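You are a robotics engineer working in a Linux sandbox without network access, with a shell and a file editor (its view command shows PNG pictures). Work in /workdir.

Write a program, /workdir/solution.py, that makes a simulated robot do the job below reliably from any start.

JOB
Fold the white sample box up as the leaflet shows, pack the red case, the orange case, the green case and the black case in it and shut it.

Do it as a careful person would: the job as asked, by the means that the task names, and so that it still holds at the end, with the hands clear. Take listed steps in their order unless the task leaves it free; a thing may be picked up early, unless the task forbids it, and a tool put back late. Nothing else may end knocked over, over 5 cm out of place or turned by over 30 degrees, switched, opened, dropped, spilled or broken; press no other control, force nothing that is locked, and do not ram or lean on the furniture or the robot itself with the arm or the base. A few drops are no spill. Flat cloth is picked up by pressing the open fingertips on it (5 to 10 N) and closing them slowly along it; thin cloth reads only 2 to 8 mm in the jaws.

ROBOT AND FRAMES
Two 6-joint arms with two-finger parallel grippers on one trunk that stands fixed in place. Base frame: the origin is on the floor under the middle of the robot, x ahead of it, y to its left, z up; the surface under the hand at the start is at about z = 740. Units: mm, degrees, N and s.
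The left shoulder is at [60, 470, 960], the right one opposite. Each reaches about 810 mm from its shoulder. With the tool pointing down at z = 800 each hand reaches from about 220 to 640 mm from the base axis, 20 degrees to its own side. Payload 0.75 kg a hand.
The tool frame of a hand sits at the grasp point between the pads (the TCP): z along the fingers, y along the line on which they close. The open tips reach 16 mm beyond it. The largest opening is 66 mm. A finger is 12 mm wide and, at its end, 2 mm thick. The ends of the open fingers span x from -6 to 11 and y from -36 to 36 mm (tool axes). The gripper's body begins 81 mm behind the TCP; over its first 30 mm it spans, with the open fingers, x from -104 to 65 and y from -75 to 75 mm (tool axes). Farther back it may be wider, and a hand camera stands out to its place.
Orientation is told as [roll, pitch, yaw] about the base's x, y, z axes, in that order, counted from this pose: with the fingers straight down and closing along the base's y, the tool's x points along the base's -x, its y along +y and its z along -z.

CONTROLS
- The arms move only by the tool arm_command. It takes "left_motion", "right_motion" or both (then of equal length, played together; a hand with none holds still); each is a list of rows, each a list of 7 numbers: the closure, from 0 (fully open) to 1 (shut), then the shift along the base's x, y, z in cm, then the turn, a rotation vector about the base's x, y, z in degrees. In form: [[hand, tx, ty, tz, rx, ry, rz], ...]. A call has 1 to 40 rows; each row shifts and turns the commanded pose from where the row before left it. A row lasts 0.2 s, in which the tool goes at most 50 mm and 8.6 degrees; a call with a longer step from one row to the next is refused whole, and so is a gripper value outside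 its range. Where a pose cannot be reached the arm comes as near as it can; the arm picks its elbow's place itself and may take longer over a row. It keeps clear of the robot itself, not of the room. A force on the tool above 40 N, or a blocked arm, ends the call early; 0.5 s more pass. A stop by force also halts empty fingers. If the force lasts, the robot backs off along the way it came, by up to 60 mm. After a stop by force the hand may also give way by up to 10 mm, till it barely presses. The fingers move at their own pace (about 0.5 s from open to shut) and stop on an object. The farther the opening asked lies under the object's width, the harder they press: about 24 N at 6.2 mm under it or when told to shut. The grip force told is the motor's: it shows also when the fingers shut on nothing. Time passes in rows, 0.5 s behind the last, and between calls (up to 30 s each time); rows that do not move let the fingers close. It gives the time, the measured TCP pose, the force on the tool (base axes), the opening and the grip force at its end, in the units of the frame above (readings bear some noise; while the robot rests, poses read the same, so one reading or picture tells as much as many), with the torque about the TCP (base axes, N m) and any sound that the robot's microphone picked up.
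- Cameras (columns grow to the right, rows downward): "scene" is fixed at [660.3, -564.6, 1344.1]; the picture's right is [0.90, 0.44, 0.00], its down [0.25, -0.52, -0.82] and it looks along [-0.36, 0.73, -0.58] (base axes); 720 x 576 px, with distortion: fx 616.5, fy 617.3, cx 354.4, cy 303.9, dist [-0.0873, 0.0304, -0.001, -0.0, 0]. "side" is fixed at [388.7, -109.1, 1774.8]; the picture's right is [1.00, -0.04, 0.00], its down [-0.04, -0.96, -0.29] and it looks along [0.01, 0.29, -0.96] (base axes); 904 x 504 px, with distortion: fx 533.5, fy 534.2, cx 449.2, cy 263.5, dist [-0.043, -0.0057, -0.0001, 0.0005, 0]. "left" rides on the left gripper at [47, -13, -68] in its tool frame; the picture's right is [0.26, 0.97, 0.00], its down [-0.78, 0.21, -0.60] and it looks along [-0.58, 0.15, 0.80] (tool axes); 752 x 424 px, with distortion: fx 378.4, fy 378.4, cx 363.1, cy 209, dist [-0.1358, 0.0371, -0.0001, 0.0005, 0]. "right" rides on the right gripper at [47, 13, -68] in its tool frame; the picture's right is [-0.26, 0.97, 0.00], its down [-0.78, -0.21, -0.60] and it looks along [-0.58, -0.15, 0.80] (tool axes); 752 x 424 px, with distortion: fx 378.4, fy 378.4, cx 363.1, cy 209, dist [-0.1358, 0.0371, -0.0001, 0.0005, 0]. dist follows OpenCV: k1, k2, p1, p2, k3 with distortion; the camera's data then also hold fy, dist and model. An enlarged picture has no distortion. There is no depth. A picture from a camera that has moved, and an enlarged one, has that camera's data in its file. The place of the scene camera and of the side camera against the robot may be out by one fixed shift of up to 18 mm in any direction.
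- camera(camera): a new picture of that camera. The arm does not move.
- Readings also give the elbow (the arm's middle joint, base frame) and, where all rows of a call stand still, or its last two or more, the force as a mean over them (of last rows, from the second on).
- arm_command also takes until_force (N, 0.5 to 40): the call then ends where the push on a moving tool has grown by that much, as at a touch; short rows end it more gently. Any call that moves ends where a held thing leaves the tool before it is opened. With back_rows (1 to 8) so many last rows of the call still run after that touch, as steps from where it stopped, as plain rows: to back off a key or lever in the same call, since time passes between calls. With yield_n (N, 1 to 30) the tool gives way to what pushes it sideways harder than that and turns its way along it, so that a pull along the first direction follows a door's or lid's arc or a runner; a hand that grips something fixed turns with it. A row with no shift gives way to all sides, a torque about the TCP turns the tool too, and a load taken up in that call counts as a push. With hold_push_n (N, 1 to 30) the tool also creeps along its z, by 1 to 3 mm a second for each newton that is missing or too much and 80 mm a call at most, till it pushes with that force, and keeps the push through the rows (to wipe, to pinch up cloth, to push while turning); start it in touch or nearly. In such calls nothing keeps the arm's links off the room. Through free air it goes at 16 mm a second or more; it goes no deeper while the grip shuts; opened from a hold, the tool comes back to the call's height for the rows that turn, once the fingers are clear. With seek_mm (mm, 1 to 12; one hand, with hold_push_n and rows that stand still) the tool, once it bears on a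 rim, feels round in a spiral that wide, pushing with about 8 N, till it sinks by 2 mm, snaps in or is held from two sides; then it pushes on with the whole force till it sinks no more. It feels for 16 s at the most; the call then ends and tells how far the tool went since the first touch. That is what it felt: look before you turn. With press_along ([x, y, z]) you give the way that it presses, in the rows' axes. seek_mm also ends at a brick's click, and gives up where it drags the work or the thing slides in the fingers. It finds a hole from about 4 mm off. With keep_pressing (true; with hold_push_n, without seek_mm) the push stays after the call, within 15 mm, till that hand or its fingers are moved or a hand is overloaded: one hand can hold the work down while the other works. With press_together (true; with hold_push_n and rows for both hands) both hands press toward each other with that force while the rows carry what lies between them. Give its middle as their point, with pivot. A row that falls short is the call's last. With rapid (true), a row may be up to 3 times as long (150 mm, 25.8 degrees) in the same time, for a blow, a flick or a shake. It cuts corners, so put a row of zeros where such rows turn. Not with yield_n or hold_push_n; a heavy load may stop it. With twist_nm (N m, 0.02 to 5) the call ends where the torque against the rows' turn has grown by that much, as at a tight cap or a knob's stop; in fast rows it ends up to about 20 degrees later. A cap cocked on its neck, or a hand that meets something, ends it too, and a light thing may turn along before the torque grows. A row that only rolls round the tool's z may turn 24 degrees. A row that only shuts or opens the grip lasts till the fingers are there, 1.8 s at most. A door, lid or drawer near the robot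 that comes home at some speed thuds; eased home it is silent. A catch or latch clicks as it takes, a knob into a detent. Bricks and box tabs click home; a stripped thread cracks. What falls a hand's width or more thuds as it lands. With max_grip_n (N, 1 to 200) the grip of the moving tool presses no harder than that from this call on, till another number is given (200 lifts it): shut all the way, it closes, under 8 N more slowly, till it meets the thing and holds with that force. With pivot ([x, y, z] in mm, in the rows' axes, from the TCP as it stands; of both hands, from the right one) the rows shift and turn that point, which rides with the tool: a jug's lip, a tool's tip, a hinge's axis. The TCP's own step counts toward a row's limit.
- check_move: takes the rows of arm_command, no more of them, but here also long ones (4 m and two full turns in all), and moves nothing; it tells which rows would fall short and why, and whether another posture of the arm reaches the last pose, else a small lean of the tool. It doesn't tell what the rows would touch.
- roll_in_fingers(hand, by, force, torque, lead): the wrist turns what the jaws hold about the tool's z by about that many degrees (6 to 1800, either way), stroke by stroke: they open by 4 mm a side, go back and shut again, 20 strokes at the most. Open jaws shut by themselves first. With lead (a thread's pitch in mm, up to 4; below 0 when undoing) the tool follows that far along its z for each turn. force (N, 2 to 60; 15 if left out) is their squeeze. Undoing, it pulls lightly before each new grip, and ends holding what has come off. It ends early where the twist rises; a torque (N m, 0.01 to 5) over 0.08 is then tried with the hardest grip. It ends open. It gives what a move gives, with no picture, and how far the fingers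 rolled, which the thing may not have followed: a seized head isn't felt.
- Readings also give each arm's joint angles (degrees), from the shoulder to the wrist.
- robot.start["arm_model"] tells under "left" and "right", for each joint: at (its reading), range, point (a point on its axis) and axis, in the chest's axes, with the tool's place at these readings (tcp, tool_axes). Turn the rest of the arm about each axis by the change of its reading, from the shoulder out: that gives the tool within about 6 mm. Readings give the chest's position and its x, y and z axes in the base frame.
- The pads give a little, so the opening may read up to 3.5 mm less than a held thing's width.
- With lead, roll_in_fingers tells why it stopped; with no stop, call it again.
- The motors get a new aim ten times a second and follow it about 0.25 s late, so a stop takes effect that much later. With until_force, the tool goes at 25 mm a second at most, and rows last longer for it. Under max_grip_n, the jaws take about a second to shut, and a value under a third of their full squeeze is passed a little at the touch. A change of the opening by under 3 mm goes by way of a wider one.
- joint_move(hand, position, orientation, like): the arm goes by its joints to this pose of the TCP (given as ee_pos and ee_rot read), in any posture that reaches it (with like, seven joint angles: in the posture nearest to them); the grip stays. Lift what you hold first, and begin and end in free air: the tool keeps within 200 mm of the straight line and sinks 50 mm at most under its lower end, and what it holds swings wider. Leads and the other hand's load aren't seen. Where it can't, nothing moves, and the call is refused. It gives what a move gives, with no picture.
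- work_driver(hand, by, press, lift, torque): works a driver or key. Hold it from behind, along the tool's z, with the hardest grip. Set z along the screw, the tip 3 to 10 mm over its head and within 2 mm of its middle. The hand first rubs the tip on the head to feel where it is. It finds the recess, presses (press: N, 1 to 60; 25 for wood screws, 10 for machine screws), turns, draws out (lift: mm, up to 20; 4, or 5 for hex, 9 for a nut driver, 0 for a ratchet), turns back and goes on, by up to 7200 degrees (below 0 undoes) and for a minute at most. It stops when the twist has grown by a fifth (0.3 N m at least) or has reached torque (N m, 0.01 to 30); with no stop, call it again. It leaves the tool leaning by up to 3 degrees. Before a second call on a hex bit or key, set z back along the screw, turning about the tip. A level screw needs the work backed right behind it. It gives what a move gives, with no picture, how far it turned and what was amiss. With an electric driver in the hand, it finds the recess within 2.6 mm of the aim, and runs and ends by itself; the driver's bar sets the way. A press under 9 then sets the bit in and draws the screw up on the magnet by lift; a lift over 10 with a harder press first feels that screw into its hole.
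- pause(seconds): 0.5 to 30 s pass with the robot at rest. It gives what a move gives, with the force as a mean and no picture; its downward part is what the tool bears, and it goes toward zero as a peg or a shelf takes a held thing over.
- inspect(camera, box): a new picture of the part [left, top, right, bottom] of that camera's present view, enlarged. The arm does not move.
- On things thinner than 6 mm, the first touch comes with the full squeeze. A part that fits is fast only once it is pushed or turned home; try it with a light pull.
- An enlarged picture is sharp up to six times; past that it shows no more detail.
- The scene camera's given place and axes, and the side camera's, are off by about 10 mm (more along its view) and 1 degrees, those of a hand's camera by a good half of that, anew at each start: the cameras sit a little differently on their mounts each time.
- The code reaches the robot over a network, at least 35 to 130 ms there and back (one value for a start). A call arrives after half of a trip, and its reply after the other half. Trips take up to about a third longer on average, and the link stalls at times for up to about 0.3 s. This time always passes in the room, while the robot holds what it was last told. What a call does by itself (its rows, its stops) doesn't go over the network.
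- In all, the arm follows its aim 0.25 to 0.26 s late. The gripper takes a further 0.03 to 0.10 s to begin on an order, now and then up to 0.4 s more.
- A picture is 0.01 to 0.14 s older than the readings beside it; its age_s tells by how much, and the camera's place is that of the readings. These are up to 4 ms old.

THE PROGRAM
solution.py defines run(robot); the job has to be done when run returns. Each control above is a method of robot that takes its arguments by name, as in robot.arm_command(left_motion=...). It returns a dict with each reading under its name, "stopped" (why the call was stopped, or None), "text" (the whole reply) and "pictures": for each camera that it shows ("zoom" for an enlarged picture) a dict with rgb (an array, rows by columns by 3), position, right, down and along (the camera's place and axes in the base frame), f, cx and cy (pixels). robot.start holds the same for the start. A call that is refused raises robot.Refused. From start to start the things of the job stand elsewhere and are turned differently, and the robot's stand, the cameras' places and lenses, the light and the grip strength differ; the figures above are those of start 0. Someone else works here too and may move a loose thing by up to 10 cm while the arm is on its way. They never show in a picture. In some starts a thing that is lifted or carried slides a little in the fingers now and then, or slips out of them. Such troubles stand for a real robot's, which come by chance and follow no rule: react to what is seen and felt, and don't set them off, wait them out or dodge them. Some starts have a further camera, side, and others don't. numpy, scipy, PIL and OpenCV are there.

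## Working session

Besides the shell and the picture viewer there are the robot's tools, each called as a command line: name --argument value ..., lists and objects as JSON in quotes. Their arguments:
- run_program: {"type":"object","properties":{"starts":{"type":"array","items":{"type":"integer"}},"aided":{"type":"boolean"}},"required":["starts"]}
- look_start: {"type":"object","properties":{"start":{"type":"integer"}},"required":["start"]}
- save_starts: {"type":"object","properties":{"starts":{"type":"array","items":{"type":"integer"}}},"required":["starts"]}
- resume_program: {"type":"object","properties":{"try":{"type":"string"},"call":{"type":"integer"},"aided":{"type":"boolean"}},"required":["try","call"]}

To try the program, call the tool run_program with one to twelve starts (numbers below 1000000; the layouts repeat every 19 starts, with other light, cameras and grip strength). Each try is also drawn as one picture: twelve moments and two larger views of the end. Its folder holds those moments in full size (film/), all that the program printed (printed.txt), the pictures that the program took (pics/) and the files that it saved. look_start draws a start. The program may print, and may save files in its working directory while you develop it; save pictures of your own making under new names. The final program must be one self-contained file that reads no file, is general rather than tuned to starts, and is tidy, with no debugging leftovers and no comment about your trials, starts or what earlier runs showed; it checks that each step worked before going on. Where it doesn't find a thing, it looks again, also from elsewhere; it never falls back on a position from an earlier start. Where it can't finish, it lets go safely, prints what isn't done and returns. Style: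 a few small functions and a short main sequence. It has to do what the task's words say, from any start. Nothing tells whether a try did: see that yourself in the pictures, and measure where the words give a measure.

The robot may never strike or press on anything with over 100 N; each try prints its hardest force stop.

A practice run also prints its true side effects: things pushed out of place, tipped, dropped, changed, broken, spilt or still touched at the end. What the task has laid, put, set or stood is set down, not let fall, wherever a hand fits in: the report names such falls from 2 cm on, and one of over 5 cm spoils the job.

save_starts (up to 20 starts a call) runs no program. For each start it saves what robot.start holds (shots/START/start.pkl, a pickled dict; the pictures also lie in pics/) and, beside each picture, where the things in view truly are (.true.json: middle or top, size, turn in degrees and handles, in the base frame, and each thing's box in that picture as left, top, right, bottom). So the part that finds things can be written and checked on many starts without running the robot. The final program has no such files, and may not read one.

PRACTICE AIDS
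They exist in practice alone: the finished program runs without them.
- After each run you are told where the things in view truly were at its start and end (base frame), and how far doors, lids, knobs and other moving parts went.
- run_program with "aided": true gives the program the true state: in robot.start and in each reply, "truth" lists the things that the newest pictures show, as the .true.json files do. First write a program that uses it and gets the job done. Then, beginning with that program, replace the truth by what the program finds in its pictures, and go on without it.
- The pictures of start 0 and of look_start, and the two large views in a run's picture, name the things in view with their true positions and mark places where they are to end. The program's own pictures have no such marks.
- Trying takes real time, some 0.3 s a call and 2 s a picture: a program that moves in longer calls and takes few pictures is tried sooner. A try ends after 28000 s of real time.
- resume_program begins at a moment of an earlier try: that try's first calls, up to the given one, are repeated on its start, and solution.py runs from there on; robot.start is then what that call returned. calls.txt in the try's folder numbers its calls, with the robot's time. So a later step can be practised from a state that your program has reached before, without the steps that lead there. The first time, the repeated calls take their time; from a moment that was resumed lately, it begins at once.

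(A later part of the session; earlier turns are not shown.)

run_program --starts '[76,77,78,79,81,82,84,85,89,92,93,94]' --aided true

```text
start 76: the program ran to its end; ended at 1123 s after 634 calls; force stops 8, the hardest at 40 N; side effects: none; picture: runs/073_start76/film.png
truly, at the start (base frame, mm): white sample box middle [357.0, 299.0, 741.0], turned 34.0 degrees; case middle [430.0, -50.0, 748.0], turned 120.0 degrees; white sample box inside top [356.0, 301.0, 743.0], turned 34.0 degrees; case middle [616.0, 78.0, 748.0], turned -78.0 degrees; case middle [488.0, -157.0, 748.0], turned 27.0 degrees; case middle [350.0, 34.0, 748.0], turned 108.0 degrees; white sample box left front ear middle [319.0, 162.0, 741.0], turned to -0.0 degrees (shut 90.0, open 0.0); white sample box back wall middle [306.0, 374.0, 741.0], turned to -0.0 degrees (shut 90.0, open 0.0); white sample box right side middle [446.0, 360.0, 741.0], turned to 0.0 degrees (shut 90.0, open 0.0); white sample box front wall middle [407.0, 224.0, 741.0], turned to -0.0 degrees (shut 90.0, open 0.0); box leaflet middle [552.0, 486.0, 873.0], turned -47.0 degrees; white sample box right back ear middle [395.0, 434.0, 741.0], turned to 0.0 degrees (shut 90.0, open 0.0); white sample box left side middle [267.0, 238.0, 741.0], turned to 0.0 degrees (shut 90.0, open 0.0); white sample box wall top middle [421.0, 203.0, 741.0], turned to -0.0 degrees (shut 90.0, open 0.0); white sample box inner wall middle [435.0, 183.0, 741.0], turned to 0.0 degrees (shut 90.0, open 0.0); white sample box right front ear middle [498.0, 283.0, 741.0], turned to -0.0 degrees (shut 90.0, open 0.0)
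truly, at the end (base frame, mm): white sample box middle [432.0, 60.0, 741.0], turned 4.0 degrees; case middle [404.0, 30.0, 751.0], turned 94.0 degrees; white sample box inside top [432.0, 61.0, 743.0], turned 4.0 degrees; case middle [471.0, 35.0, 751.0], turned 5.0 degrees; case middle [399.0, 89.0, 751.0], turned 4.0 degrees; case middle [467.0, 92.0, 751.0], turned 95.0 degrees; white sample box left back ear middle [364.0, 123.0, 763.0], turned to 84.2 degrees (shut 90.0, open 0.0); white sample box left side middle [345.0, 53.0, 763.0], turned to 89.5 degrees (shut 90.0, open 0.0); white sample box back wall middle [425.0, 150.0, 741.0], turned to 0.0 degrees (shut 90.0, open 0.0); white sample box left lid wing middle [338.0, 232.0, 758.0], turned to 97.0 degrees (shut 90.0, open 0.0); white sample box right back ear middle [489.0, 132.0, 763.0], turned to 84.5 degrees (shut 90.0, open 0.0); white sample box wall top middle [437.0, -6.0, 784.0], turned to 92.4 degrees (shut 90.0, open 0.0); white sample box lid middle [418.0, 235.0, 742.0], turned to 0.2 degrees (shut 90.0, open 0.0); white sample box left front ear middle [377.0, -11.0, 763.0], turned to 89.5 degrees (shut 90.0, open 0.0); white sample box inner wall middle [436.0, -2.0, 763.0], turned to 86.7 degrees (shut 90.0, open 0.0); white sample box front wall middle [437.0, -10.0, 763.0], turned to 89.3 degrees (shut 90.0, open 0.0)
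truly, parts that move: white sample box left front ear turns from 90 (shut) to 0 (open) degrees: -0 at the start, -28.6 to 146.6 on the way, 89.5 at the end; white sample box back wall turns from 90 (shut) to 0 (open) degrees: -0 at the start, -0.5 to 0.4 on the way, 0 at the end; white sample box right side turns from 90 (shut) to 0 (open) degrees: 0 at the start, 0 to 138 on the way, 89.4 at the end; white sample box front wall turns from 90 (shut) to 0 (open) degrees: -0 at the start, -0.2 to 89.9 on the way, 89.3 at the end; white sample box right back ear turns from 90 (shut) to 0 (open) degrees: 0 at the start, -7.5 to 153.2 on the way, 84.5 at the end; white sample box left side turns from 90 (shut) to 0 (open) degrees: 0 at the start, 0 to 146.7 on the way, 89.5 at the end; white sample box wall top turns from 90 (shut) to 0 (open) degrees: -0 at the start, -0.3 to 96.5 on the way, 92.4 at the end; white sample box inner wall turns from 90 (shut) to 0 (open) degrees: 0 at the start, 0 to 108.3 on the way, 86.7 at the end
Not done: could not shut the lid (the lid does not stay shut), so the later steps are left undone too.

start 77: the program ran to its end; ended at 1292 s after 706 calls; force stops 3, the hardest at 40 N; side effects: none; picture: runs/073_start77/film.png
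truly, at the start (base frame, mm): white sample box middle [389.0, 82.0, 741.0], turned -12.0 degrees; case middle [350.0, -318.0, 748.0], turned -83.0 degrees; white sample box inside top [390.0, 84.0, 743.0], turned -12.0 degrees; case middle [487.0, -347.0, 748.0], turned 65.0 degrees; case middle [564.0, -251.0, 748.0], turned 138.0 degrees; case middle [295.0, -387.0, 748.0], turned 80.0 degrees; white sample box front wall middle [371.0, -7.0, 741.0], turned to -0.0 degrees (shut 90.0, open 0.0); white sample box wall top middle [366.0, -31.0, 741.0], turned to -0.0 degrees (shut 90.0, open 0.0); white sample box inner wall middle [361.0, -55.0, 741.0], turned to 0.0 degrees (shut 90.0, open 0.0); white sample box left front ear middle [265.0, 13.0, 741.0], turned to -0.0 degrees (shut 90.0, open 0.0); white sample box right front ear middle [476.0, -31.0, 741.0], turned to -0.0 degrees (shut 90.0, open 0.0); white sample box left side middle [283.0, 104.0, 741.0], turned to 0.0 degrees (shut 90.0, open 0.0); white sample box right side middle [495.0, 60.0, 741.0], turned to 0.0 degrees (shut 90.0, open 0.0); white sample box back wall middle [408.0, 171.0, 741.0], turned to -0.0 degrees (shut 90.0, open 0.0); white sample box left back ear middle [302.0, 192.0, 741.0], turned to 0.0 degrees (shut 90.0, open 0.0); white sample box right back ear middle [513.0, 149.0, 741.0], turned to 0.0 degrees (shut 90.0, open 0.0)
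truly, at the end (base frame, mm): white sample box middle [441.0, 35.0, 741.0], turned 3.0 degrees; case middle [407.0, 4.0, 751.0], turned -88.0 degrees; white sample box inside top [441.0, 36.0, 743.0], turned 3.0 degrees; case middle [478.0, 13.0, 751.0], turned -85.0 degrees; case middle [403.0, 64.0, 751.0], turned 92.0 degrees; case middle [472.0, 61.0, 751.0], turned -87.0 degrees; white sample box lid middle [437.0, 110.0, 837.0], turned to 55.8 degrees (shut 90.0, open 0.0); white sample box left lid wing middle [356.0, 89.0, 834.0], turned to 88.6 degrees (shut 90.0, open 0.0); white sample box lid flap middle [438.0, 86.0, 914.0], turned to -5.0 degrees (shut 90.0, open 0.0); white sample box left back ear middle [375.0, 98.0, 763.0], turned to 86.5 degrees (shut 90.0, open 0.0); white sample box back wall middle [437.0, 117.0, 759.0], turned to 52.3 degrees (shut 90.0, open 0.0); white sample box right lid wing middle [520.0, 99.0, 834.0], turned to 89.9 degrees (shut 90.0, open 0.0); white sample box right back ear middle [500.0, 105.0, 763.0], turned to 86.6 degrees (shut 90.0, open 0.0); white sample box left side middle [355.0, 29.0, 763.0], turned to 89.5 degrees (shut 90.0, open 0.0); white sample box left front ear middle [386.0, -35.0, 763.0], turned to 89.5 degrees (shut 90.0, open 0.0)
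truly, parts that move: white sample box front wall turns from 90 (shut) to 0 (open) degrees: -0 at the start, -0.2 to 90.4 on the way, 89.5 at the end; white sample box wall top turns from 90 (shut) to 0 (open) degrees: -0 at the start, -0 to 80.5 on the way, 78.2 at the end; white sample box inner wall turns from 90 (shut) to 0 (open) degrees: 0 at the start, -6.7 to 110.4 on the way, 100.6 at the end; white sample box left front ear turns from 90 (shut) to 0 (open) degrees: -0 at the start, -19.2 to 146.4 on the way, 89.5 at the end; white sample box right front ear turns from 90 (shut) to 0 (open) degrees: -0 at the start, -13.1 to 146.6 on the way, 89.5 at the end; white sample box left side turns from 90 (shut) to 0 (open) degrees: 0 at the start, 0 to 142.4 on the way, 89.5 at the end; white sample box right side turns from 90 (shut) to 0 (open) degrees: 0 at the start, 0 to 140.6 on the way, 88.5 at the end; white sample box back wall turns from 90 (shut) to 0 (open) degrees: -0 at the start, -0.4 to 90.7 on the way, 52.3 at the end
Not done: could not shut the lid (the lid does not stay shut), so the later steps are left undone too.

start 78: the program ran to its end; ended at 1483 s after 932 calls; force stops 2, the hardest at 40 N; side effects: none; picture: runs/073_start78/film.png
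truly, at the start (base frame, mm): white sample box middle [395.0, 187.0, 741.0], turned 58.0 degrees; case middle [609.0, 96.0, 748.0], turned -73.0 degrees; white sample box inside top [394.0, 188.0, 743.0], turned 58.0 degrees; case middle [322.0, 13.0, 748.0], turned -127.0 degrees; case middle [440.0, -96.0, 748.0], turned -160.0 degrees; case middle [579.0, -37.0, 748.0], turned 42.0 degrees; white sample box back wall middle [318.0, 234.0, 741.0], turned to -0.0 degrees (shut 90.0, open 0.0); white sample box left side middle [339.0, 95.0, 741.0], turned to 0.0 degrees (shut 90.0, open 0.0); white sample box right side middle [452.0, 279.0, 741.0], turned to 0.0 degrees (shut 90.0, open 0.0); white sample box left back ear middle [262.0, 142.0, 741.0], turned to 0.0 degrees (shut 90.0, open 0.0); white sample box front wall middle [473.0, 140.0, 741.0], turned to -0.0 degrees (shut 90.0, open 0.0); white sample box right back ear middle [375.0, 326.0, 741.0], turned to 0.0 degrees (shut 90.0, open 0.0); white sample box wall top middle [494.0, 127.0, 741.0], turned to -0.0 degrees (shut 90.0, open 0.0); white sample box lid middle [245.0, 279.0, 741.0], turned to 0.0 degrees (shut 90.0, open 0.0); white sample box left front ear middle [418.0, 46.0, 741.0], turned to -0.0 degrees (shut 90.0, open 0.0); white sample box right front ear middle [531.0, 231.0, 741.0], turned to -0.0 degrees (shut 90.0, open 0.0)
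truly, at the end (base frame, mm): white sample box middle [382.0, 165.0, 742.0], turned 46.0 degrees; case middle [609.0, 96.0, 748.0], turned -73.0 degrees; white sample box inside top [381.0, 167.0, 743.0], turned 46.0 degrees; case middle [322.0, 13.0, 748.0], turned -127.0 degrees; case middle [440.0, -96.0, 748.0], turned -160.0 degrees; case middle [579.0, -37.0, 748.0], turned 42.0 degrees; white sample box right lid wing middle [321.0, 360.0, 742.0], turned to 0.8 degrees (shut 90.0, open 0.0); white sample box right back ear middle [375.0, 262.0, 764.0], turned to 75.0 degrees (shut 90.0, open 0.0); white sample box lid flap middle [196.0, 344.0, 742.0], turned to 0.2 degrees (shut 90.0, open 0.0); white sample box lid middle [255.0, 288.0, 741.0], turned to -0.0 degrees (shut 90.0, open 0.0); box leaflet middle [483.0, 600.0, 873.0], turned -46.0 degrees; white sample box back wall middle [317.0, 228.0, 742.0], turned to 0.0 degrees (shut 90.0, open 0.0); white sample box right side middle [443.0, 229.0, 763.0], turned to 86.3 degrees (shut 90.0, open 0.0); white sample box left back ear middle [290.0, 168.0, 763.0], turned to 84.2 degrees (shut 90.0, open 0.0); white sample box left lid wing middle [185.0, 219.0, 742.0], turned to 0.3 degrees (shut 90.0, open 0.0); white sample box right front ear middle [474.0, 162.0, 765.0], turned to 84.3 degrees (shut 90.0, open 0.0)
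truly, parts that move: white sample box back wall turns from 90 (shut) to 0 (open) degrees: -0 at the start, -1.3 to 0.7 on the way, 0 at the end; white sample box left side turns from 90 (shut) to 0 (open) degrees: 0 at the start, 0 to 152.9 on the way, 90.2 at the end; white sample box right side turns from 90 (shut) to 0 (open) degrees: 0 at the start, 0 to 145.2 on the way, 86.3 at the end; white sample box left back ear turns from 90 (shut) to 0 (open) degrees: 0 at the start, -53.1 to 149.3 on the way, 84.2 at the end; white sample box front wall turns from 90 (shut) to 0 (open) degrees: -0 at the start, -0.2 to 90.7 on the way, 51.9 at the end; white sample box right back ear turns from 90 (shut) to 0 (open) degrees: 0 at the start, -25.6 to 151.1 on the way, 75 at the end; white sample box wall top turns from 90 (shut) to 0 (open) degrees: -0 at the start, -0.1 to 66.5 on the way, 19.6 at the end; white sample box lid turns from 90 (shut) to 0 (open) degrees: 0 at the start, -0.4 to 0 on the way, -0 at the end
Not done: could not lock the front wall (the front wall does not lock), so the later steps are left undone too.

start 79: the program ran to its end; ended at 1552 s after 969 calls; force stops 1, the hardest at 41 N; side effects: none; picture: runs/073_start79/film.png
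truly, at the start (base frame, mm): white sample box middle [343.0, 183.0, 741.0], turned 60.0 degrees; case middle [511.0, -56.0, 748.0], turned 40.0 degrees; white sample box inside top [342.0, 184.0, 743.0], turned 60.0 degrees; case middle [595.0, 125.0, 748.0], turned -33.0 degrees; case middle [413.0, -26.0, 748.0], turned 163.0 degrees; case middle [576.0, -194.0, 748.0], turned 42.0 degrees; white sample box front wall middle [422.0, 137.0, 741.0], turned to -0.0 degrees (shut 90.0, open 0.0); white sample box right side middle [398.0, 276.0, 741.0], turned to 0.0 degrees (shut 90.0, open 0.0); white sample box wall top middle [443.0, 124.0, 741.0], turned to -0.0 degrees (shut 90.0, open 0.0); white sample box back wall middle [265.0, 229.0, 741.0], turned to -0.0 degrees (shut 90.0, open 0.0); white sample box right front ear middle [478.0, 229.0, 741.0], turned to -0.0 degrees (shut 90.0, open 0.0); white sample box inner wall middle [464.0, 112.0, 741.0], turned to 0.0 degrees (shut 90.0, open 0.0); white sample box left side middle [289.0, 90.0, 741.0], turned to 0.0 degrees (shut 90.0, open 0.0); white sample box right back ear middle [321.0, 322.0, 741.0], turned to 0.0 degrees (shut 90.0, open 0.0); white sample box left front ear middle [369.0, 43.0, 741.0], turned to -0.0 degrees (shut 90.0, open 0.0); white sample box left back ear middle [211.0, 136.0, 741.0], turned to 0.0 degrees (shut 90.0, open 0.0)
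truly, at the end (base frame, mm): white sample box middle [413.0, 148.0, 741.0], turned 45.0 degrees; case middle [511.0, -56.0, 748.0], turned 40.0 degrees; white sample box inside top [412.0, 149.0, 743.0], turned 45.0 degrees; case middle [605.0, 164.0, 748.0], turned -29.0 degrees; case middle [413.0, -26.0, 748.0], turned 163.0 degrees; case middle [576.0, -194.0, 748.0], turned 42.0 degrees; white sample box right lid wing middle [356.0, 344.0, 742.0], turned to 0.8 degrees (shut 90.0, open 0.0); white sample box lid flap middle [231.0, 330.0, 742.0], turned to 0.1 degrees (shut 90.0, open 0.0); box leaflet middle [548.0, 448.0, 873.0], turned -46.0 degrees; white sample box lid middle [288.0, 273.0, 741.0], turned to -0.0 degrees (shut 90.0, open 0.0); white sample box right back ear middle [408.0, 241.0, 763.0], turned to 81.5 degrees (shut 90.0, open 0.0); white sample box back wall middle [349.0, 212.0, 742.0], turned to 0.0 degrees (shut 90.0, open 0.0); white sample box left lid wing middle [217.0, 205.0, 742.0], turned to 0.4 degrees (shut 90.0, open 0.0); white sample box right side middle [474.0, 209.0, 763.0], turned to 89.4 degrees (shut 90.0, open 0.0); white sample box left back ear middle [321.0, 151.0, 763.0], turned to 86.4 degrees (shut 90.0, open 0.0); white sample box right front ear middle [503.0, 143.0, 763.0], turned to 86.8 degrees (shut 90.0, open 0.0)
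truly, parts that move: white sample box front wall turns from 90 (shut) to 0 (open) degrees: -0 at the start, -0.2 to 90.7 on the way, 52.4 at the end; white sample box right side turns from 90 (shut) to 0 (open) degrees: 0 at the start, 0 to 151.8 on the way, 89.4 at the end; white sample box wall top turns from 90 (shut) to 0 (open) degrees: -0 at the start, -0.1 to 73.2 on the way, 31.7 at the end; white sample box back wall turns from 90 (shut) to 0 (open) degrees: -0 at the start, -1.7 to 0.6 on the way, 0 at the end; white sample box right front ear turns from 90 (shut) to 0 (open) degrees: -0 at the start, -50.4 to 144.9 on the way, 86.8 at the end; white sample box inner wall turns from 90 (shut) to 0 (open) degrees: 0 at the start, 0 to 125 on the way, 73.3 at the end; white sample box left side turns from 90 (shut) to 0 (open) degrees: 0 at the start, 0 to 149.2 on the way, 88.9 at the end; white sample box right back ear turns from 90 (shut) to 0 (open) degrees: 0 at the start, -50.4 to 151.6 on the way, 81.5 at the end
Not done: could not lock the front wall (the front wall does not lock), so the later steps are left undone too.

start 81: the program ran to its end; ended at 1732 s after 1081 calls; force stops 6, the hardest at 44 N; side effects: none; picture: runs/073_start81/film.png
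truly, at the start (base frame, mm): white sample box middle [326.0, 283.0, 741.0], turned 58.0 degrees; case middle [464.0, 71.0, 748.0], turned -120.0 degrees; white sample box inside top [324.0, 284.0, 743.0], turned 58.0 degrees; case middle [562.0, 18.0, 748.0], turned 98.0 degrees; case middle [601.0, -194.0, 748.0], turned -54.0 degrees; case middle [363.0, 31.0, 748.0], turned -172.0 degrees; white sample box front wall middle [403.0, 235.0, 741.0], turned to -0.0 degrees (shut 90.0, open 0.0); white sample box wall top middle [424.0, 222.0, 741.0], turned to -0.0 degrees (shut 90.0, open 0.0); white sample box left front ear middle [348.0, 142.0, 741.0], turned to -0.0 degrees (shut 90.0, open 0.0); white sample box inner wall middle [445.0, 209.0, 741.0], turned to 0.0 degrees (shut 90.0, open 0.0); white sample box left side middle [269.0, 191.0, 741.0], turned to 0.0 degrees (shut 90.0, open 0.0); white sample box right front ear middle [462.0, 326.0, 741.0], turned to -0.0 degrees (shut 90.0, open 0.0); white sample box right side middle [383.0, 375.0, 741.0], turned to 0.0 degrees (shut 90.0, open 0.0); white sample box back wall middle [249.0, 331.0, 741.0], turned to -0.0 degrees (shut 90.0, open 0.0); white sample box left back ear middle [192.0, 239.0, 741.0], turned to 0.0 degrees (shut 90.0, open 0.0); white sample box right back ear middle [306.0, 422.0, 741.0], turned to 0.0 degrees (shut 90.0, open 0.0)
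truly, at the end (base frame, mm): white sample box middle [362.0, 176.0, 742.0], turned 45.0 degrees; case middle [454.0, -11.0, 748.0], turned 129.0 degrees; white sample box inside top [361.0, 177.0, 743.0], turned 45.0 degrees; case middle [562.0, 18.0, 748.0], turned 98.0 degrees; case middle [601.0, -194.0, 748.0], turned -54.0 degrees; case middle [329.0, -21.0, 748.0], turned 119.0 degrees; white sample box right side middle [426.0, 240.0, 763.0], turned to 79.0 degrees (shut 90.0, open 0.0); white sample box right front ear middle [456.0, 173.0, 768.0], turned to 83.5 degrees (shut 90.0, open 0.0); white sample box right back ear middle [358.0, 276.0, 767.0], turned to 72.0 degrees (shut 90.0, open 0.0); white sample box inner wall middle [414.0, 123.0, 789.0], turned to 71.3 degrees (shut 90.0, open 0.0); white sample box front wall middle [420.0, 118.0, 759.0], turned to 53.3 degrees (shut 90.0, open 0.0); white sample box wall top middle [429.0, 109.0, 780.0], turned to 37.4 degrees (shut 90.0, open 0.0); white sample box back wall middle [298.0, 240.0, 742.0], turned to -0.1 degrees (shut 90.0, open 0.0); white sample box left front ear middle [366.0, 84.0, 766.0], turned to 84.5 degrees (shut 90.0, open 0.0); white sample box left back ear middle [268.0, 178.0, 765.0], turned to 85.5 degrees (shut 90.0, open 0.0); white sample box left side middle [299.0, 113.0, 763.0], turned to 84.2 degrees (shut 90.0, open 0.0)
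truly, parts that move: white sample box front wall turns from 90 (shut) to 0 (open) degrees: -0 at the start, -0.1 to 95.2 on the way, 53.3 at the end; white sample box wall top turns from 90 (shut) to 0 (open) degrees: -0 at the start, -0 to 67.4 on the way, 37.4 at the end; white sample box left front ear turns from 90 (shut) to 0 (open) degrees: -0 at the start, -24.6 to 146.2 on the way, 84.5 at the end; white sample box inner wall turns from 90 (shut) to 0 (open) degrees: 0 at the start, 0 to 121.7 on the way, 71.3 at the end; white sample box left side turns from 90 (shut) to 0 (open) degrees: 0 at the start, 0 to 148 on the way, 84.2 at the end; white sample box right front ear turns from 90 (shut) to 0 (open) degrees: -0 at the start, -15.2 to 144.3 on the way, 83.5 at the end; white sample box right side turns from 90 (shut) to 0 (open) degrees: 0 at the start, 0 to 143 on the way, 79 at the end; white sample box back wall turns from 90 (shut) to 0 (open) degrees: -0 at the start, -1.5 to 0.8 on the way, -0.1 at the end

start 82: the program ran to its end; ended at 1514 s after 948 calls; force stops 5, the hardest at 40 N; side effects: none; picture: runs/073_start82/film.png
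truly, at the start (base frame, mm): white sample box middle [390.0, 14.0, 741.0], turned -5.0 degrees; case middle [427.0, -227.0, 748.0], turned -140.0 degrees; white sample box inside top [390.0, 16.0, 743.0], turned -5.0 degrees; case middle [335.0, -212.0, 748.0], turned 93.0 degrees; case middle [512.0, -283.0, 748.0], turned 143.0 degrees; case middle [295.0, -300.0, 748.0], turned 108.0 degrees; white sample box left side middle [282.0, 24.0, 741.0], turned to 0.0 degrees (shut 90.0, open 0.0); white sample box inner wall middle [377.0, -126.0, 741.0], turned to 0.0 degrees (shut 90.0, open 0.0); white sample box left back ear middle [291.0, 113.0, 741.0], turned to 0.0 degrees (shut 90.0, open 0.0); white sample box left front ear middle [274.0, -69.0, 741.0], turned to -0.0 degrees (shut 90.0, open 0.0); white sample box wall top middle [380.0, -101.0, 741.0], turned to -0.0 degrees (shut 90.0, open 0.0); white sample box back wall middle [398.0, 104.0, 741.0], turned to -0.0 degrees (shut 90.0, open 0.0); white sample box front wall middle [382.0, -76.0, 741.0], turned to -0.0 degrees (shut 90.0, open 0.0); white sample box left lid wing middle [309.0, 201.0, 741.0], turned to 0.0 degrees (shut 90.0, open 0.0); white sample box right front ear middle [489.0, -88.0, 741.0], turned to -0.0 degrees (shut 90.0, open 0.0); white sample box lid middle [406.0, 189.0, 741.0], turned to 0.0 degrees (shut 90.0, open 0.0)
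truly, at the end (base frame, mm): white sample box middle [401.0, 47.0, 742.0], turned 24.0 degrees; case middle [427.0, -227.0, 748.0], turned -140.0 degrees; white sample box inside top [401.0, 48.0, 743.0], turned 24.0 degrees; case middle [335.0, -212.0, 748.0], turned 93.0 degrees; case middle [512.0, -283.0, 748.0], turned 143.0 degrees; case middle [295.0, -300.0, 748.0], turned 108.0 degrees; white sample box lid flap middle [295.0, 281.0, 742.0], turned to 0.0 degrees (shut 90.0, open 0.0); white sample box right lid wing middle [416.0, 250.0, 742.0], turned to 0.8 degrees (shut 90.0, open 0.0); white sample box lid middle [328.0, 207.0, 742.0], turned to 0.0 degrees (shut 90.0, open 0.0); white sample box left lid wing middle [238.0, 169.0, 742.0], turned to 0.3 degrees (shut 90.0, open 0.0); white sample box right back ear middle [432.0, 139.0, 766.0], turned to 77.0 degrees (shut 90.0, open 0.0); white sample box back wall middle [364.0, 129.0, 742.0], turned to -0.0 degrees (shut 90.0, open 0.0); white sample box left back ear middle [310.0, 85.0, 767.0], turned to 72.0 degrees (shut 90.0, open 0.0); white sample box right side middle [483.0, 84.0, 763.0], turned to 82.6 degrees (shut 90.0, open 0.0); white sample box left front ear middle [372.0, -42.0, 767.0], turned to 83.8 degrees (shut 90.0, open 0.0)
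truly, parts that move: white sample box left side turns from 90 (shut) to 0 (open) degrees: 0 at the start, 0 to 137.2 on the way, 80 at the end; white sample box inner wall turns from 90 (shut) to 0 (open) degrees: 0 at the start, 0 to 121.8 on the way, 71.5 at the end; white sample box left back ear turns from 90 (shut) to 0 (open) degrees: 0 at the start, -4.8 to 135.5 on the way, 72 at the end; white sample box left front ear turns from 90 (shut) to 0 (open) degrees: -0 at the start, -4.8 to 144.8 on the way, 83.8 at the end; white sample box wall top turns from 90 (shut) to 0 (open) degrees: -0 at the start, -0.1 to 63.7 on the way, 35.9 at the end; white sample box back wall turns from 90 (shut) to 0 (open) degrees: -0 at the start, -1.6 to 0.8 on the way, -0 at the end; white sample box front wall turns from 90 (shut) to 0 (open) degrees: -0 at the start, -0.2 to 95.3 on the way, 54.3 at the end; white sample box left lid wing turns from 90 (shut) to 0 (open) degrees: 0 at the start, 0 to 0.3 on the way, 0.3 at the end
Not done: could not lock the front wall (the front wall does not lock), so the later steps are left undone too.

start 84: the program ran to its end; ended at 1686 s after 1079 calls; force stops 0; side effects: none; picture: runs/073_start84/film.png
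truly, at the start (base frame, mm): white sample box middle [315.0, 221.0, 741.0], turned 84.0 degrees; case middle [456.0, -56.0, 748.0], turned -167.0 degrees; white sample box inside top [313.0, 221.0, 743.0], turned 84.0 degrees; case middle [557.0, -127.0, 748.0], turned 60.0 degrees; case middle [374.0, 17.0, 748.0], turned -14.0 degrees; case middle [523.0, 92.0, 748.0], turned -31.0 degrees; white sample box right front ear middle [419.0, 317.0, 741.0], turned to -0.0 degrees (shut 90.0, open 0.0); box leaflet middle [461.0, 547.0, 873.0], turned -42.0 degrees; white sample box right side middle [327.0, 328.0, 741.0], turned to 0.0 degrees (shut 90.0, open 0.0); white sample box wall top middle [430.0, 208.0, 741.0], turned to -0.0 degrees (shut 90.0, open 0.0); white sample box front wall middle [405.0, 210.0, 741.0], turned to -0.0 degrees (shut 90.0, open 0.0); white sample box inner wall middle [454.0, 205.0, 741.0], turned to 0.0 degrees (shut 90.0, open 0.0); white sample box right back ear middle [237.0, 338.0, 741.0], turned to 0.0 degrees (shut 90.0, open 0.0); white sample box left side middle [302.0, 113.0, 741.0], turned to 0.0 degrees (shut 90.0, open 0.0); white sample box left front ear middle [395.0, 103.0, 741.0], turned to -0.0 degrees (shut 90.0, open 0.0); white sample box back wall middle [224.0, 231.0, 741.0], turned to -0.0 degrees (shut 90.0, open 0.0)
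truly, at the end (base frame, mm): white sample box middle [406.0, 94.0, 742.0], turned 45.0 degrees; case middle [456.0, -56.0, 748.0], turned -167.0 degrees; white sample box inside top [404.0, 95.0, 743.0], turned 45.0 degrees; case middle [557.0, -127.0, 748.0], turned 60.0 degrees; case middle [344.0, -38.0, 748.0], turned -60.0 degrees; case middle [603.0, 165.0, 748.0], turned -30.0 degrees; box leaflet middle [461.0, 547.0, 873.0], turned -42.0 degrees; white sample box right lid wing middle [348.0, 290.0, 742.0], turned to 0.6 degrees (shut 90.0, open 0.0); white sample box lid flap middle [223.0, 275.0, 742.0], turned to 0.2 degrees (shut 90.0, open 0.0); white sample box lid middle [281.0, 218.0, 741.0], turned to 0.0 degrees (shut 90.0, open 0.0); white sample box right back ear middle [401.0, 186.0, 763.0], turned to 83.1 degrees (shut 90.0, open 0.0); white sample box back wall middle [341.0, 158.0, 742.0], turned to -0.0 degrees (shut 90.0, open 0.0); white sample box left lid wing middle [210.0, 151.0, 742.0], turned to 0.5 degrees (shut 90.0, open 0.0); white sample box right side middle [466.0, 155.0, 763.0], turned to 90.8 degrees (shut 90.0, open 0.0); white sample box left back ear middle [311.0, 95.0, 766.0], turned to 85.0 degrees (shut 90.0, open 0.0); white sample box right front ear middle [495.0, 89.0, 763.0], turned to 87.8 degrees (shut 90.0, open 0.0)
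truly, parts that move: white sample box right front ear turns from 90 (shut) to 0 (open) degrees: -0 at the start, -58.4 to 146.9 on the way, 87.8 at the end; white sample box right side turns from 90 (shut) to 0 (open) degrees: 0 at the start, 0 to 154.3 on the way, 90.8 at the end; white sample box wall top turns from 90 (shut) to 0 (open) degrees: -0 at the start, -0 to 64.4 on the way, 33.4 at the end; white sample box front wall turns from 90 (shut) to 0 (open) degrees: -0 at the start, -1.5 to 90.7 on the way, 52.5 at the end; white sample box inner wall turns from 90 (shut) to 0 (open) degrees: 0 at the start, 0 to 122.2 on the way, 72.4 at the end; white sample box right back ear turns from 90 (shut) to 0 (open) degrees: 0 at the start, -58.3 to 149.8 on the way, 83.1 at the end; white sample box left side turns from 90 (shut) to 0 (open) degrees: 0 at the start, 0 to 138.4 on the way, 81.5 at the end; white sample box left front ear turns from 90 (shut) to 0 (open) degrees: -0 at the start, -8.5 to 147.4 on the way, 85.3 at the end
Not done: could not lock the front wall (the front wall does not lock), so the later steps are left undone too.

start 85: the program ran to its end; ended at 1518 s after 940 calls; force stops 8, the hardest at 40 N; side effects: none; picture: runs/073_start85/film.png
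truly, at the start (base frame, mm): white sample box middle [348.0, 253.0, 741.0], turned 37.0 degrees; case middle [596.0, 92.0, 748.0], turned 158.0 degrees; white sample box inside top [347.0, 254.0, 743.0], turned 37.0 degrees; case middle [465.0, 46.0, 748.0], turned -69.0 degrees; case middle [365.0, 17.0, 748.0], turned 172.0 degrees; case middle [575.0, 233.0, 748.0], turned -148.0 degrees; white sample box right back ear middle [381.0, 390.0, 741.0], turned to 0.0 degrees (shut 90.0, open 0.0); white sample box back wall middle [294.0, 326.0, 741.0], turned to -0.0 degrees (shut 90.0, open 0.0); white sample box right side middle [435.0, 317.0, 741.0], turned to 0.0 degrees (shut 90.0, open 0.0); white sample box left front ear middle [316.0, 114.0, 741.0], turned to -0.0 degrees (shut 90.0, open 0.0); white sample box right lid wing middle [320.0, 455.0, 741.0], turned to 0.0 degrees (shut 90.0, open 0.0); white sample box lid middle [243.0, 395.0, 741.0], turned to -0.0 degrees (shut 90.0, open 0.0); white sample box right front ear middle [490.0, 243.0, 741.0], turned to -0.0 degrees (shut 90.0, open 0.0); white sample box front wall middle [402.0, 180.0, 741.0], turned to -0.0 degrees (shut 90.0, open 0.0); white sample box left back ear middle [207.0, 261.0, 741.0], turned to 0.0 degrees (shut 90.0, open 0.0); white sample box left side middle [261.0, 189.0, 741.0], turned to 0.0 degrees (shut 90.0, open 0.0)
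truly, at the end (base frame, mm): white sample box middle [381.0, 144.0, 742.0], turned 35.0 degrees; case middle [596.0, 92.0, 748.0], turned 158.0 degrees; white sample box inside top [380.0, 145.0, 743.0], turned 35.0 degrees; case middle [531.0, 13.0, 748.0], turned -44.0 degrees; case middle [457.0, -58.0, 748.0], turned -144.0 degrees; case middle [592.0, 241.0, 748.0], turned -169.0 degrees; white sample box right lid wing middle [358.0, 347.0, 742.0], turned to 1.1 degrees (shut 90.0, open 0.0); white sample box lid flap middle [232.0, 354.0, 742.0], turned to 0.1 degrees (shut 90.0, open 0.0); white sample box lid middle [279.0, 288.0, 742.0], turned to 0.0 degrees (shut 90.0, open 0.0); box leaflet middle [498.0, 576.0, 873.0], turned -41.0 degrees; white sample box right back ear middle [391.0, 239.0, 763.0], turned to 76.2 degrees (shut 90.0, open 0.0); white sample box back wall middle [328.0, 218.0, 741.0], turned to -0.0 degrees (shut 90.0, open 0.0); white sample box left lid wing middle [197.0, 234.0, 742.0], turned to 0.2 degrees (shut 90.0, open 0.0); white sample box left back ear middle [290.0, 164.0, 763.0], turned to 83.4 degrees (shut 90.0, open 0.0); white sample box right side middle [452.0, 194.0, 763.0], turned to 88.6 degrees (shut 90.0, open 0.0); white sample box left side middle [310.0, 94.0, 763.0], turned to 89.2 degrees (shut 90.0, open 0.0)
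truly, parts that move: white sample box right back ear turns from 90 (shut) to 0 (open) degrees: 0 at the start, -44.3 to 151 on the way, 76.2 at the end; white sample box back wall turns from 90 (shut) to 0 (open) degrees: -0 at the start, -1.7 to 0.8 on the way, -0 at the end; white sample box right side turns from 90 (shut) to 0 (open) degrees: 0 at the start, 0 to 150.4 on the way, 88.6 at the end; white sample box left front ear turns from 90 (shut) to 0 (open) degrees: -0 at the start, -46.9 to 147.8 on the way, 86.6 at the end; white sample box right lid wing turns from 90 (shut) to 0 (open) degrees: 0 at the start, 0 to 1.1 on the way, 1.1 at the end; white sample box lid turns from 90 (shut) to 0 (open) degrees: -0 at the start, -0.4 to 0.2 on the way, 0 at the end; white sample box right front ear turns from 90 (shut) to 0 (open) degrees: -0 at the start, -44.2 to 145.4 on the way, 86.1 at the end; white sample box front wall turns from 90 (shut) to 0 (open) degrees: -0 at the start, -0.2 to 90.7 on the way, 52.5 at the end
Not done: could not lock the front wall (the front wall does not lock), so the later steps are left undone too.

start 89: the program ran to its end; ended at 1636 s after 1056 calls; force stops 4, the hardest at 40 N; side effects: none; picture: runs/073_start89/film.png
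truly, at the start (base frame, mm): white sample box middle [433.0, 68.0, 741.0], turned -3.0 degrees; case middle [297.0, -229.0, 748.0], turned 19.0 degrees; white sample box inside top [433.0, 70.0, 743.0], turned -3.0 degrees; case middle [434.0, -369.0, 748.0], turned 130.0 degrees; case middle [514.0, -236.0, 748.0], turned 159.0 degrees; case middle [422.0, -259.0, 748.0], turned -27.0 degrees; white sample box left front ear middle [321.0, -20.0, 741.0], turned to -0.0 degrees (shut 90.0, open 0.0); white sample box left side middle [325.0, 73.0, 741.0], turned to 0.0 degrees (shut 90.0, open 0.0); white sample box front wall middle [429.0, -23.0, 741.0], turned to -0.0 degrees (shut 90.0, open 0.0); white sample box wall top middle [428.0, -48.0, 741.0], turned to -0.0 degrees (shut 90.0, open 0.0); white sample box left back ear middle [330.0, 163.0, 741.0], turned to 0.0 degrees (shut 90.0, open 0.0); white sample box inner wall middle [427.0, -72.0, 741.0], turned to 0.0 degrees (shut 90.0, open 0.0); white sample box back wall middle [438.0, 159.0, 741.0], turned to -0.0 degrees (shut 90.0, open 0.0); white sample box left lid wing middle [344.0, 251.0, 741.0], turned to 0.0 degrees (shut 90.0, open 0.0); white sample box right front ear middle [537.0, -30.0, 741.0], turned to -0.0 degrees (shut 90.0, open 0.0); white sample box right side middle [541.0, 63.0, 741.0], turned to 0.0 degrees (shut 90.0, open 0.0)
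truly, at the end (base frame, mm): white sample box middle [394.0, 163.0, 741.0], turned 25.0 degrees; case middle [297.0, -229.0, 748.0], turned 19.0 degrees; white sample box inside top [393.0, 164.0, 743.0], turned 25.0 degrees; case middle [434.0, -369.0, 748.0], turned 130.0 degrees; case middle [514.0, -236.0, 748.0], turned 159.0 degrees; case middle [422.0, -259.0, 748.0], turned -27.0 degrees; white sample box lid flap middle [285.0, 396.0, 742.0], turned to 0.0 degrees (shut 90.0, open 0.0); white sample box lid middle [319.0, 322.0, 742.0], turned to -0.0 degrees (shut 90.0, open 0.0); white sample box right lid wing middle [407.0, 366.0, 742.0], turned to 0.7 degrees (shut 90.0, open 0.0); white sample box left lid wing middle [229.0, 283.0, 742.0], turned to 0.3 degrees (shut 90.0, open 0.0); white sample box right back ear middle [420.0, 256.0, 763.0], turned to 71.3 degrees (shut 90.0, open 0.0); white sample box back wall middle [355.0, 245.0, 742.0], turned to 0.0 degrees (shut 90.0, open 0.0); white sample box left back ear middle [308.0, 198.0, 763.0], turned to 82.1 degrees (shut 90.0, open 0.0); white sample box right side middle [473.0, 199.0, 763.0], turned to 88.6 degrees (shut 90.0, open 0.0); white sample box left side middle [315.0, 126.0, 763.0], turned to 88.6 degrees (shut 90.0, open 0.0); white sample box wall top middle [422.0, 103.0, 785.0], turned to 78.5 degrees (shut 90.0, open 0.0)
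truly, parts that move: white sample box left front ear turns from 90 (shut) to 0 (open) degrees: -0 at the start, -17.9 to 145.4 on the way, 89.5 at the end; white sample box left side turns from 90 (shut) to 0 (open) degrees: 0 at the start, 0 to 142.4 on the way, 88.6 at the end; white sample box front wall turns from 90 (shut) to 0 (open) degrees: -0 at the start, -0.2 to 91.1 on the way, 89.4 at the end; white sample box wall top turns from 90 (shut) to 0 (open) degrees: -0 at the start, -0 to 80.1 on the way, 78.5 at the end; white sample box left back ear turns from 90 (shut) to 0 (open) degrees: 0 at the start, -17.9 to 146.2 on the way, 82.1 at the end; white sample box inner wall turns from 90 (shut) to 0 (open) degrees: 0 at the start, 0 to 120.9 on the way, 100.4 at the end; white sample box back wall turns from 90 (shut) to 0 (open) degrees: -0 at the start, -1.3 to 0.7 on the way, 0 at the end; white sample box left lid wing turns from 90 (shut) to 0 (open) degrees: 0 at the start, 0 to 0.5 on the way, 0.3 at the end
Not done: could not lock the front wall (the front wall does not lock), so the later steps are left undone too.

start 92: the program ran to its end; ended at 977 s after 565 calls; force stops 2, the hardest at 40 N; side effects: pellet case black on the floor; picture: runs/073_start92/film.png
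truly, at the start (base frame, mm): white sample box middle [431.0, 242.0, 741.0], turned 79.0 degrees; case middle [614.0, 90.0, 748.0], turned 28.0 degrees; white sample box inside top [429.0, 242.0, 743.0], turned 79.0 degrees; case middle [506.0, -109.0, 748.0], turned -69.0 degrees; case middle [591.0, -33.0, 748.0], turned 31.0 degrees; case middle [370.0, 59.0, 748.0], turned 150.0 degrees; white sample box back wall middle [342.0, 260.0, 741.0], turned to -0.0 degrees (shut 90.0, open 0.0); white sample box left back ear middle [321.0, 154.0, 741.0], turned to 0.0 degrees (shut 90.0, open 0.0); white sample box left side middle [409.0, 136.0, 741.0], turned to 0.0 degrees (shut 90.0, open 0.0); white sample box lid middle [258.0, 277.0, 741.0], turned to -0.0 degrees (shut 90.0, open 0.0); white sample box left lid wing middle [236.0, 181.0, 741.0], turned to 0.0 degrees (shut 90.0, open 0.0); white sample box right back ear middle [364.0, 366.0, 741.0], turned to 0.0 degrees (shut 90.0, open 0.0); white sample box front wall middle [520.0, 224.0, 741.0], turned to -0.0 degrees (shut 90.0, open 0.0); white sample box right side middle [452.0, 348.0, 741.0], turned to 0.0 degrees (shut 90.0, open 0.0); white sample box left front ear middle [500.0, 118.0, 741.0], turned to -0.0 degrees (shut 90.0, open 0.0); white sample box wall top middle [544.0, 219.0, 741.0], turned to -0.0 degrees (shut 90.0, open 0.0)
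truly, at the end (base frame, mm): white sample box middle [372.0, 95.0, 741.0], turned 46.0 degrees; case middle [375.0, 45.0, 751.0], turned 46.0 degrees; white sample box inside top [371.0, 97.0, 743.0], turned 46.0 degrees; case middle [416.0, 100.0, 751.0], turned 47.0 degrees; case middle [326.0, 93.0, 751.0], turned 136.0 degrees; case middle [301.0, -86.0, 8.0], turned 134.0 degrees; white sample box right lid wing middle [311.0, 290.0, 742.0], turned to 0.3 degrees (shut 90.0, open 0.0); box leaflet middle [530.0, 561.0, 873.0], turned -50.0 degrees; white sample box lid flap middle [187.0, 274.0, 742.0], turned to 0.1 degrees (shut 90.0, open 0.0); white sample box right back ear middle [367.0, 187.0, 763.0], turned to 85.0 degrees (shut 90.0, open 0.0); white sample box lid middle [245.0, 218.0, 742.0], turned to -0.2 degrees (shut 90.0, open 0.0); white sample box back wall middle [307.0, 158.0, 742.0], turned to 0.2 degrees (shut 90.0, open 0.0); white sample box right side middle [432.0, 158.0, 763.0], turned to 89.1 degrees (shut 90.0, open 0.0); white sample box left lid wing middle [175.0, 149.0, 741.0], turned to -0.5 degrees (shut 90.0, open 0.0); white sample box left back ear middle [281.0, 97.0, 763.0], turned to 87.9 degrees (shut 90.0, open 0.0); white sample box right front ear middle [461.0, 92.0, 763.0], turned to 89.5 degrees (shut 90.0, open 0.0)
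truly, parts that move: white sample box back wall turns from 90 (shut) to 0 (open) degrees: -0 at the start, -8.5 to 0.5 on the way, 0.2 at the end; white sample box left back ear turns from 90 (shut) to 0 (open) degrees: 0 at the start, -27.9 to 153.7 on the way, 87.9 at the end; white sample box left side turns from 90 (shut) to 0 (open) degrees: 0 at the start, 0 to 146.5 on the way, 89.1 at the end; white sample box lid turns from 90 (shut) to 0 (open) degrees: -0 at the start, -0.5 to -0 on the way, -0.2 at the end; white sample box left lid wing turns from 90 (shut) to 0 (open) degrees: 0 at the start, -0.6 to 0.1 on the way, -0.5 at the end; white sample box right back ear turns from 90 (shut) to 0 (open) degrees: 0 at the start, -13.8 to 148.7 on the way, 85 at the end; white sample box front wall turns from 90 (shut) to 0 (open) degrees: -0 at the start, -0.2 to 90.1 on the way, 89.3 at the end; white sample box right side turns from 90 (shut) to 0 (open) degrees: 0 at the start, -0.3 to 141.6 on the way, 89.1 at the end
Not done: could not pack the black case (the black case was not found), so the later steps are left undone too.

start 93: the program ran to its end; ended at 1358 s after 778 calls; force stops 6, the hardest at 40 N; side effects: none; picture: runs/073_start93/film.png
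truly, at the start (base frame, mm): white sample box middle [448.0, 89.0, 741.0], turned 171.0 degrees; case middle [587.0, -205.0, 748.0], turned 12.0 degrees; white sample box inside top [448.0, 87.0, 743.0], turned 171.0 degrees; case middle [448.0, -242.0, 748.0], turned -74.0 degrees; case middle [331.0, -237.0, 748.0], turned 124.0 degrees; case middle [534.0, -321.0, 748.0], turned 36.0 degrees; white sample box lid flap middle [408.0, -165.0, 741.0], turned to 0.0 degrees (shut 90.0, open 0.0); white sample box lid middle [420.0, -85.0, 741.0], turned to 0.0 degrees (shut 90.0, open 0.0); white sample box right lid wing middle [323.0, -72.0, 741.0], turned to 0.0 degrees (shut 90.0, open 0.0); white sample box right back ear middle [328.0, 17.0, 741.0], turned to 0.0 degrees (shut 90.0, open 0.0); white sample box left lid wing middle [517.0, -103.0, 741.0], turned to 0.0 degrees (shut 90.0, open 0.0); white sample box right side middle [342.0, 106.0, 741.0], turned to 0.0 degrees (shut 90.0, open 0.0); white sample box back wall middle [434.0, -1.0, 741.0], turned to -0.0 degrees (shut 90.0, open 0.0); white sample box right front ear middle [356.0, 198.0, 741.0], turned to -0.0 degrees (shut 90.0, open 0.0); white sample box left back ear middle [541.0, -17.0, 741.0], turned to 0.0 degrees (shut 90.0, open 0.0); white sample box front wall middle [463.0, 179.0, 741.0], turned to -0.0 degrees (shut 90.0, open 0.0)
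truly, at the end (base frame, mm): white sample box middle [432.0, 61.0, 741.0], turned 5.0 degrees; case middle [397.0, 41.0, 751.0], turned -4.0 degrees; white sample box inside top [431.0, 63.0, 743.0], turned 5.0 degrees; case middle [464.0, 48.0, 751.0], turned 6.0 degrees; case middle [397.0, 98.0, 751.0], turned 180.0 degrees; case middle [464.0, 101.0, 751.0], turned 6.0 degrees; white sample box left back ear middle [364.0, 121.0, 763.0], turned to 89.3 degrees (shut 90.0, open 0.0); white sample box back wall middle [426.0, 131.0, 763.0], turned to 87.2 degrees (shut 90.0, open 0.0); white sample box right back ear middle [488.0, 132.0, 763.0], turned to 89.3 degrees (shut 90.0, open 0.0); white sample box lid middle [431.0, 68.0, 781.0], turned to 95.7 degrees (shut 90.0, open 0.0); white sample box left lid wing middle [349.0, 59.0, 765.0], turned to 87.5 degrees (shut 90.0, open 0.0); white sample box left side middle [345.0, 54.0, 763.0], turned to 89.7 degrees (shut 90.0, open 0.0); white sample box right lid wing middle [513.0, 73.0, 765.0], turned to 88.6 degrees (shut 90.0, open 0.0)
truly, parts that move: white sample box lid flap turns from 90 (shut) to 0 (open) degrees: 0 at the start, 0 to 110.1 on the way, 83.3 at the end; white sample box lid turns from 90 (shut) to 0 (open) degrees: 0 at the start, -0.3 to 95.7 on the way, 95.7 at the end; white sample box right lid wing turns from 90 (shut) to 0 (open) degrees: 0 at the start, 0 to 158.4 on the way, 88.6 at the end; white sample box right back ear turns from 90 (shut) to 0 (open) degrees: 0 at the start, -22.9 to 148.4 on the way, 89.3 at the end; white sample box left lid wing turns from 90 (shut) to 0 (open) degrees: 0 at the start, 0 to 153.9 on the way, 87.5 at the end; white sample box right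 side turns from 90 (shut) to 0 (open) degrees: 0 at the start, 0 to 144.2 on the way, 89.7 at the end; white sample box back wall turns from 90 (shut) to 0 (open) degrees: -0 at the start, -0.6 to 90.6 on the way, 87.2 at the end; white sample box right front ear turns from 90 (shut) to 0 (open) degrees: -0 at the start, -22.9 to 145.1 on the way, 89.5 at the end
The box is folded, packed and shut.

start 94: the program ran to its end; ended at 1616 s after 1070 calls; force stops 2, the hardest at 40 N; side effects: none; picture: runs/073_start94/film.png
truly, at the start (base frame, mm): white sample box middle [404.0, 214.0, 741.0], turned 31.0 degrees; case middle [617.0, 96.0, 748.0], turned -80.0 degrees; white sample box inside top [403.0, 216.0, 743.0], turned 31.0 degrees; case middle [542.0, -77.0, 748.0], turned 33.0 degrees; case middle [657.0, -128.0, 748.0], turned 2.0 degrees; case middle [413.0, -58.0, 748.0], turned -4.0 degrees; white sample box left side middle [311.0, 158.0, 741.0], turned to 0.0 degrees (shut 90.0, open 0.0); white sample box back wall middle [356.0, 292.0, 741.0], turned to -0.0 degrees (shut 90.0, open 0.0); white sample box front wall middle [451.0, 137.0, 741.0], turned to -0.0 degrees (shut 90.0, open 0.0); white sample box left back ear middle [265.0, 235.0, 741.0], turned to 0.0 degrees (shut 90.0, open 0.0); white sample box left front ear middle [360.0, 79.0, 741.0], turned to -0.0 degrees (shut 90.0, open 0.0); white sample box wall top middle [464.0, 116.0, 741.0], turned to -0.0 degrees (shut 90.0, open 0.0); white sample box right side middle [496.0, 271.0, 741.0], turned to 0.0 degrees (shut 90.0, open 0.0); white sample box inner wall middle [477.0, 95.0, 741.0], turned to 0.0 degrees (shut 90.0, open 0.0); white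 sample box right back ear middle [449.0, 347.0, 741.0], turned to 0.0 degrees (shut 90.0, open 0.0); white sample box right front ear middle [544.0, 191.0, 741.0], turned to -0.0 degrees (shut 90.0, open 0.0)
truly, at the end (base frame, mm): white sample box middle [412.0, 111.0, 741.0], turned 35.0 degrees; case middle [617.0, 96.0, 748.0], turned -80.0 degrees; white sample box inside top [411.0, 113.0, 743.0], turned 35.0 degrees; case middle [542.0, -77.0, 748.0], turned 33.0 degrees; case middle [657.0, -128.0, 748.0], turned 2.0 degrees; case middle [413.0, -58.0, 748.0], turned -4.0 degrees; white sample box lid flap middle [264.0, 321.0, 742.0], turned to 0.1 degrees (shut 90.0, open 0.0); white sample box right lid wing middle [389.0, 314.0, 742.0], turned to 1.1 degrees (shut 90.0, open 0.0); white sample box lid middle [310.0, 255.0, 742.0], turned to 0.0 degrees (shut 90.0, open 0.0); white sample box right back ear middle [424.0, 207.0, 765.0], turned to 77.2 degrees (shut 90.0, open 0.0); white sample box back wall middle [360.0, 185.0, 741.0], turned to -0.0 degrees (shut 90.0, open 0.0); box leaflet middle [630.0, 419.0, 873.0], turned -51.0 degrees; white sample box left lid wing middle [229.0, 201.0, 742.0], turned to 0.3 degrees (shut 90.0, open 0.0); white sample box left back ear middle [319.0, 129.0, 766.0], turned to 83.9 degrees (shut 90.0, open 0.0); white sample box right side middle [484.0, 163.0, 763.0], turned to 85.1 degrees (shut 90.0, open 0.0); white sample box left side middle [339.0, 60.0, 763.0], turned to 81.4 degrees (shut 90.0, open 0.0)
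truly, parts that move: white sample box left side turns from 90 (shut) to 0 (open) degrees: 0 at the start, 0 to 138.5 on the way, 81.4 at the end; white sample box back wall turns from 90 (shut) to 0 (open) degrees: -0 at the start, -1.6 to 0.6 on the way, -0 at the end; white sample box front wall turns from 90 (shut) to 0 (open) degrees: -0 at the start, -0.2 to 90.5 on the way, 51.8 at the end; white sample box left back ear turns from 90 (shut) to 0 (open) degrees: 0 at the start, -9.1 to 149.3 on the way, 83.9 at the end; white sample box left front ear turns from 90 (shut) to 0 (open) degrees: -0 at the start, -9 to 144.9 on the way, 83.7 at the end; white sample box wall top turns from 90 (shut) to 0 (open) degrees: -0 at the start, -0 to 74.5 on the way, 41.8 at the end; white sample box right side turns from 90 (shut) to 0 (open) degrees: 0 at the start, 0 to 142.1 on the way, 85.1 at the end; white sample box inner wall turns from 90 (shut) to 0 (open) degrees: 0 at the start, -6 to 118.5 on the way, 70 at the end
Not done: could not lock the front wall (the front wall does not lock), so the later steps are left undone too.
```

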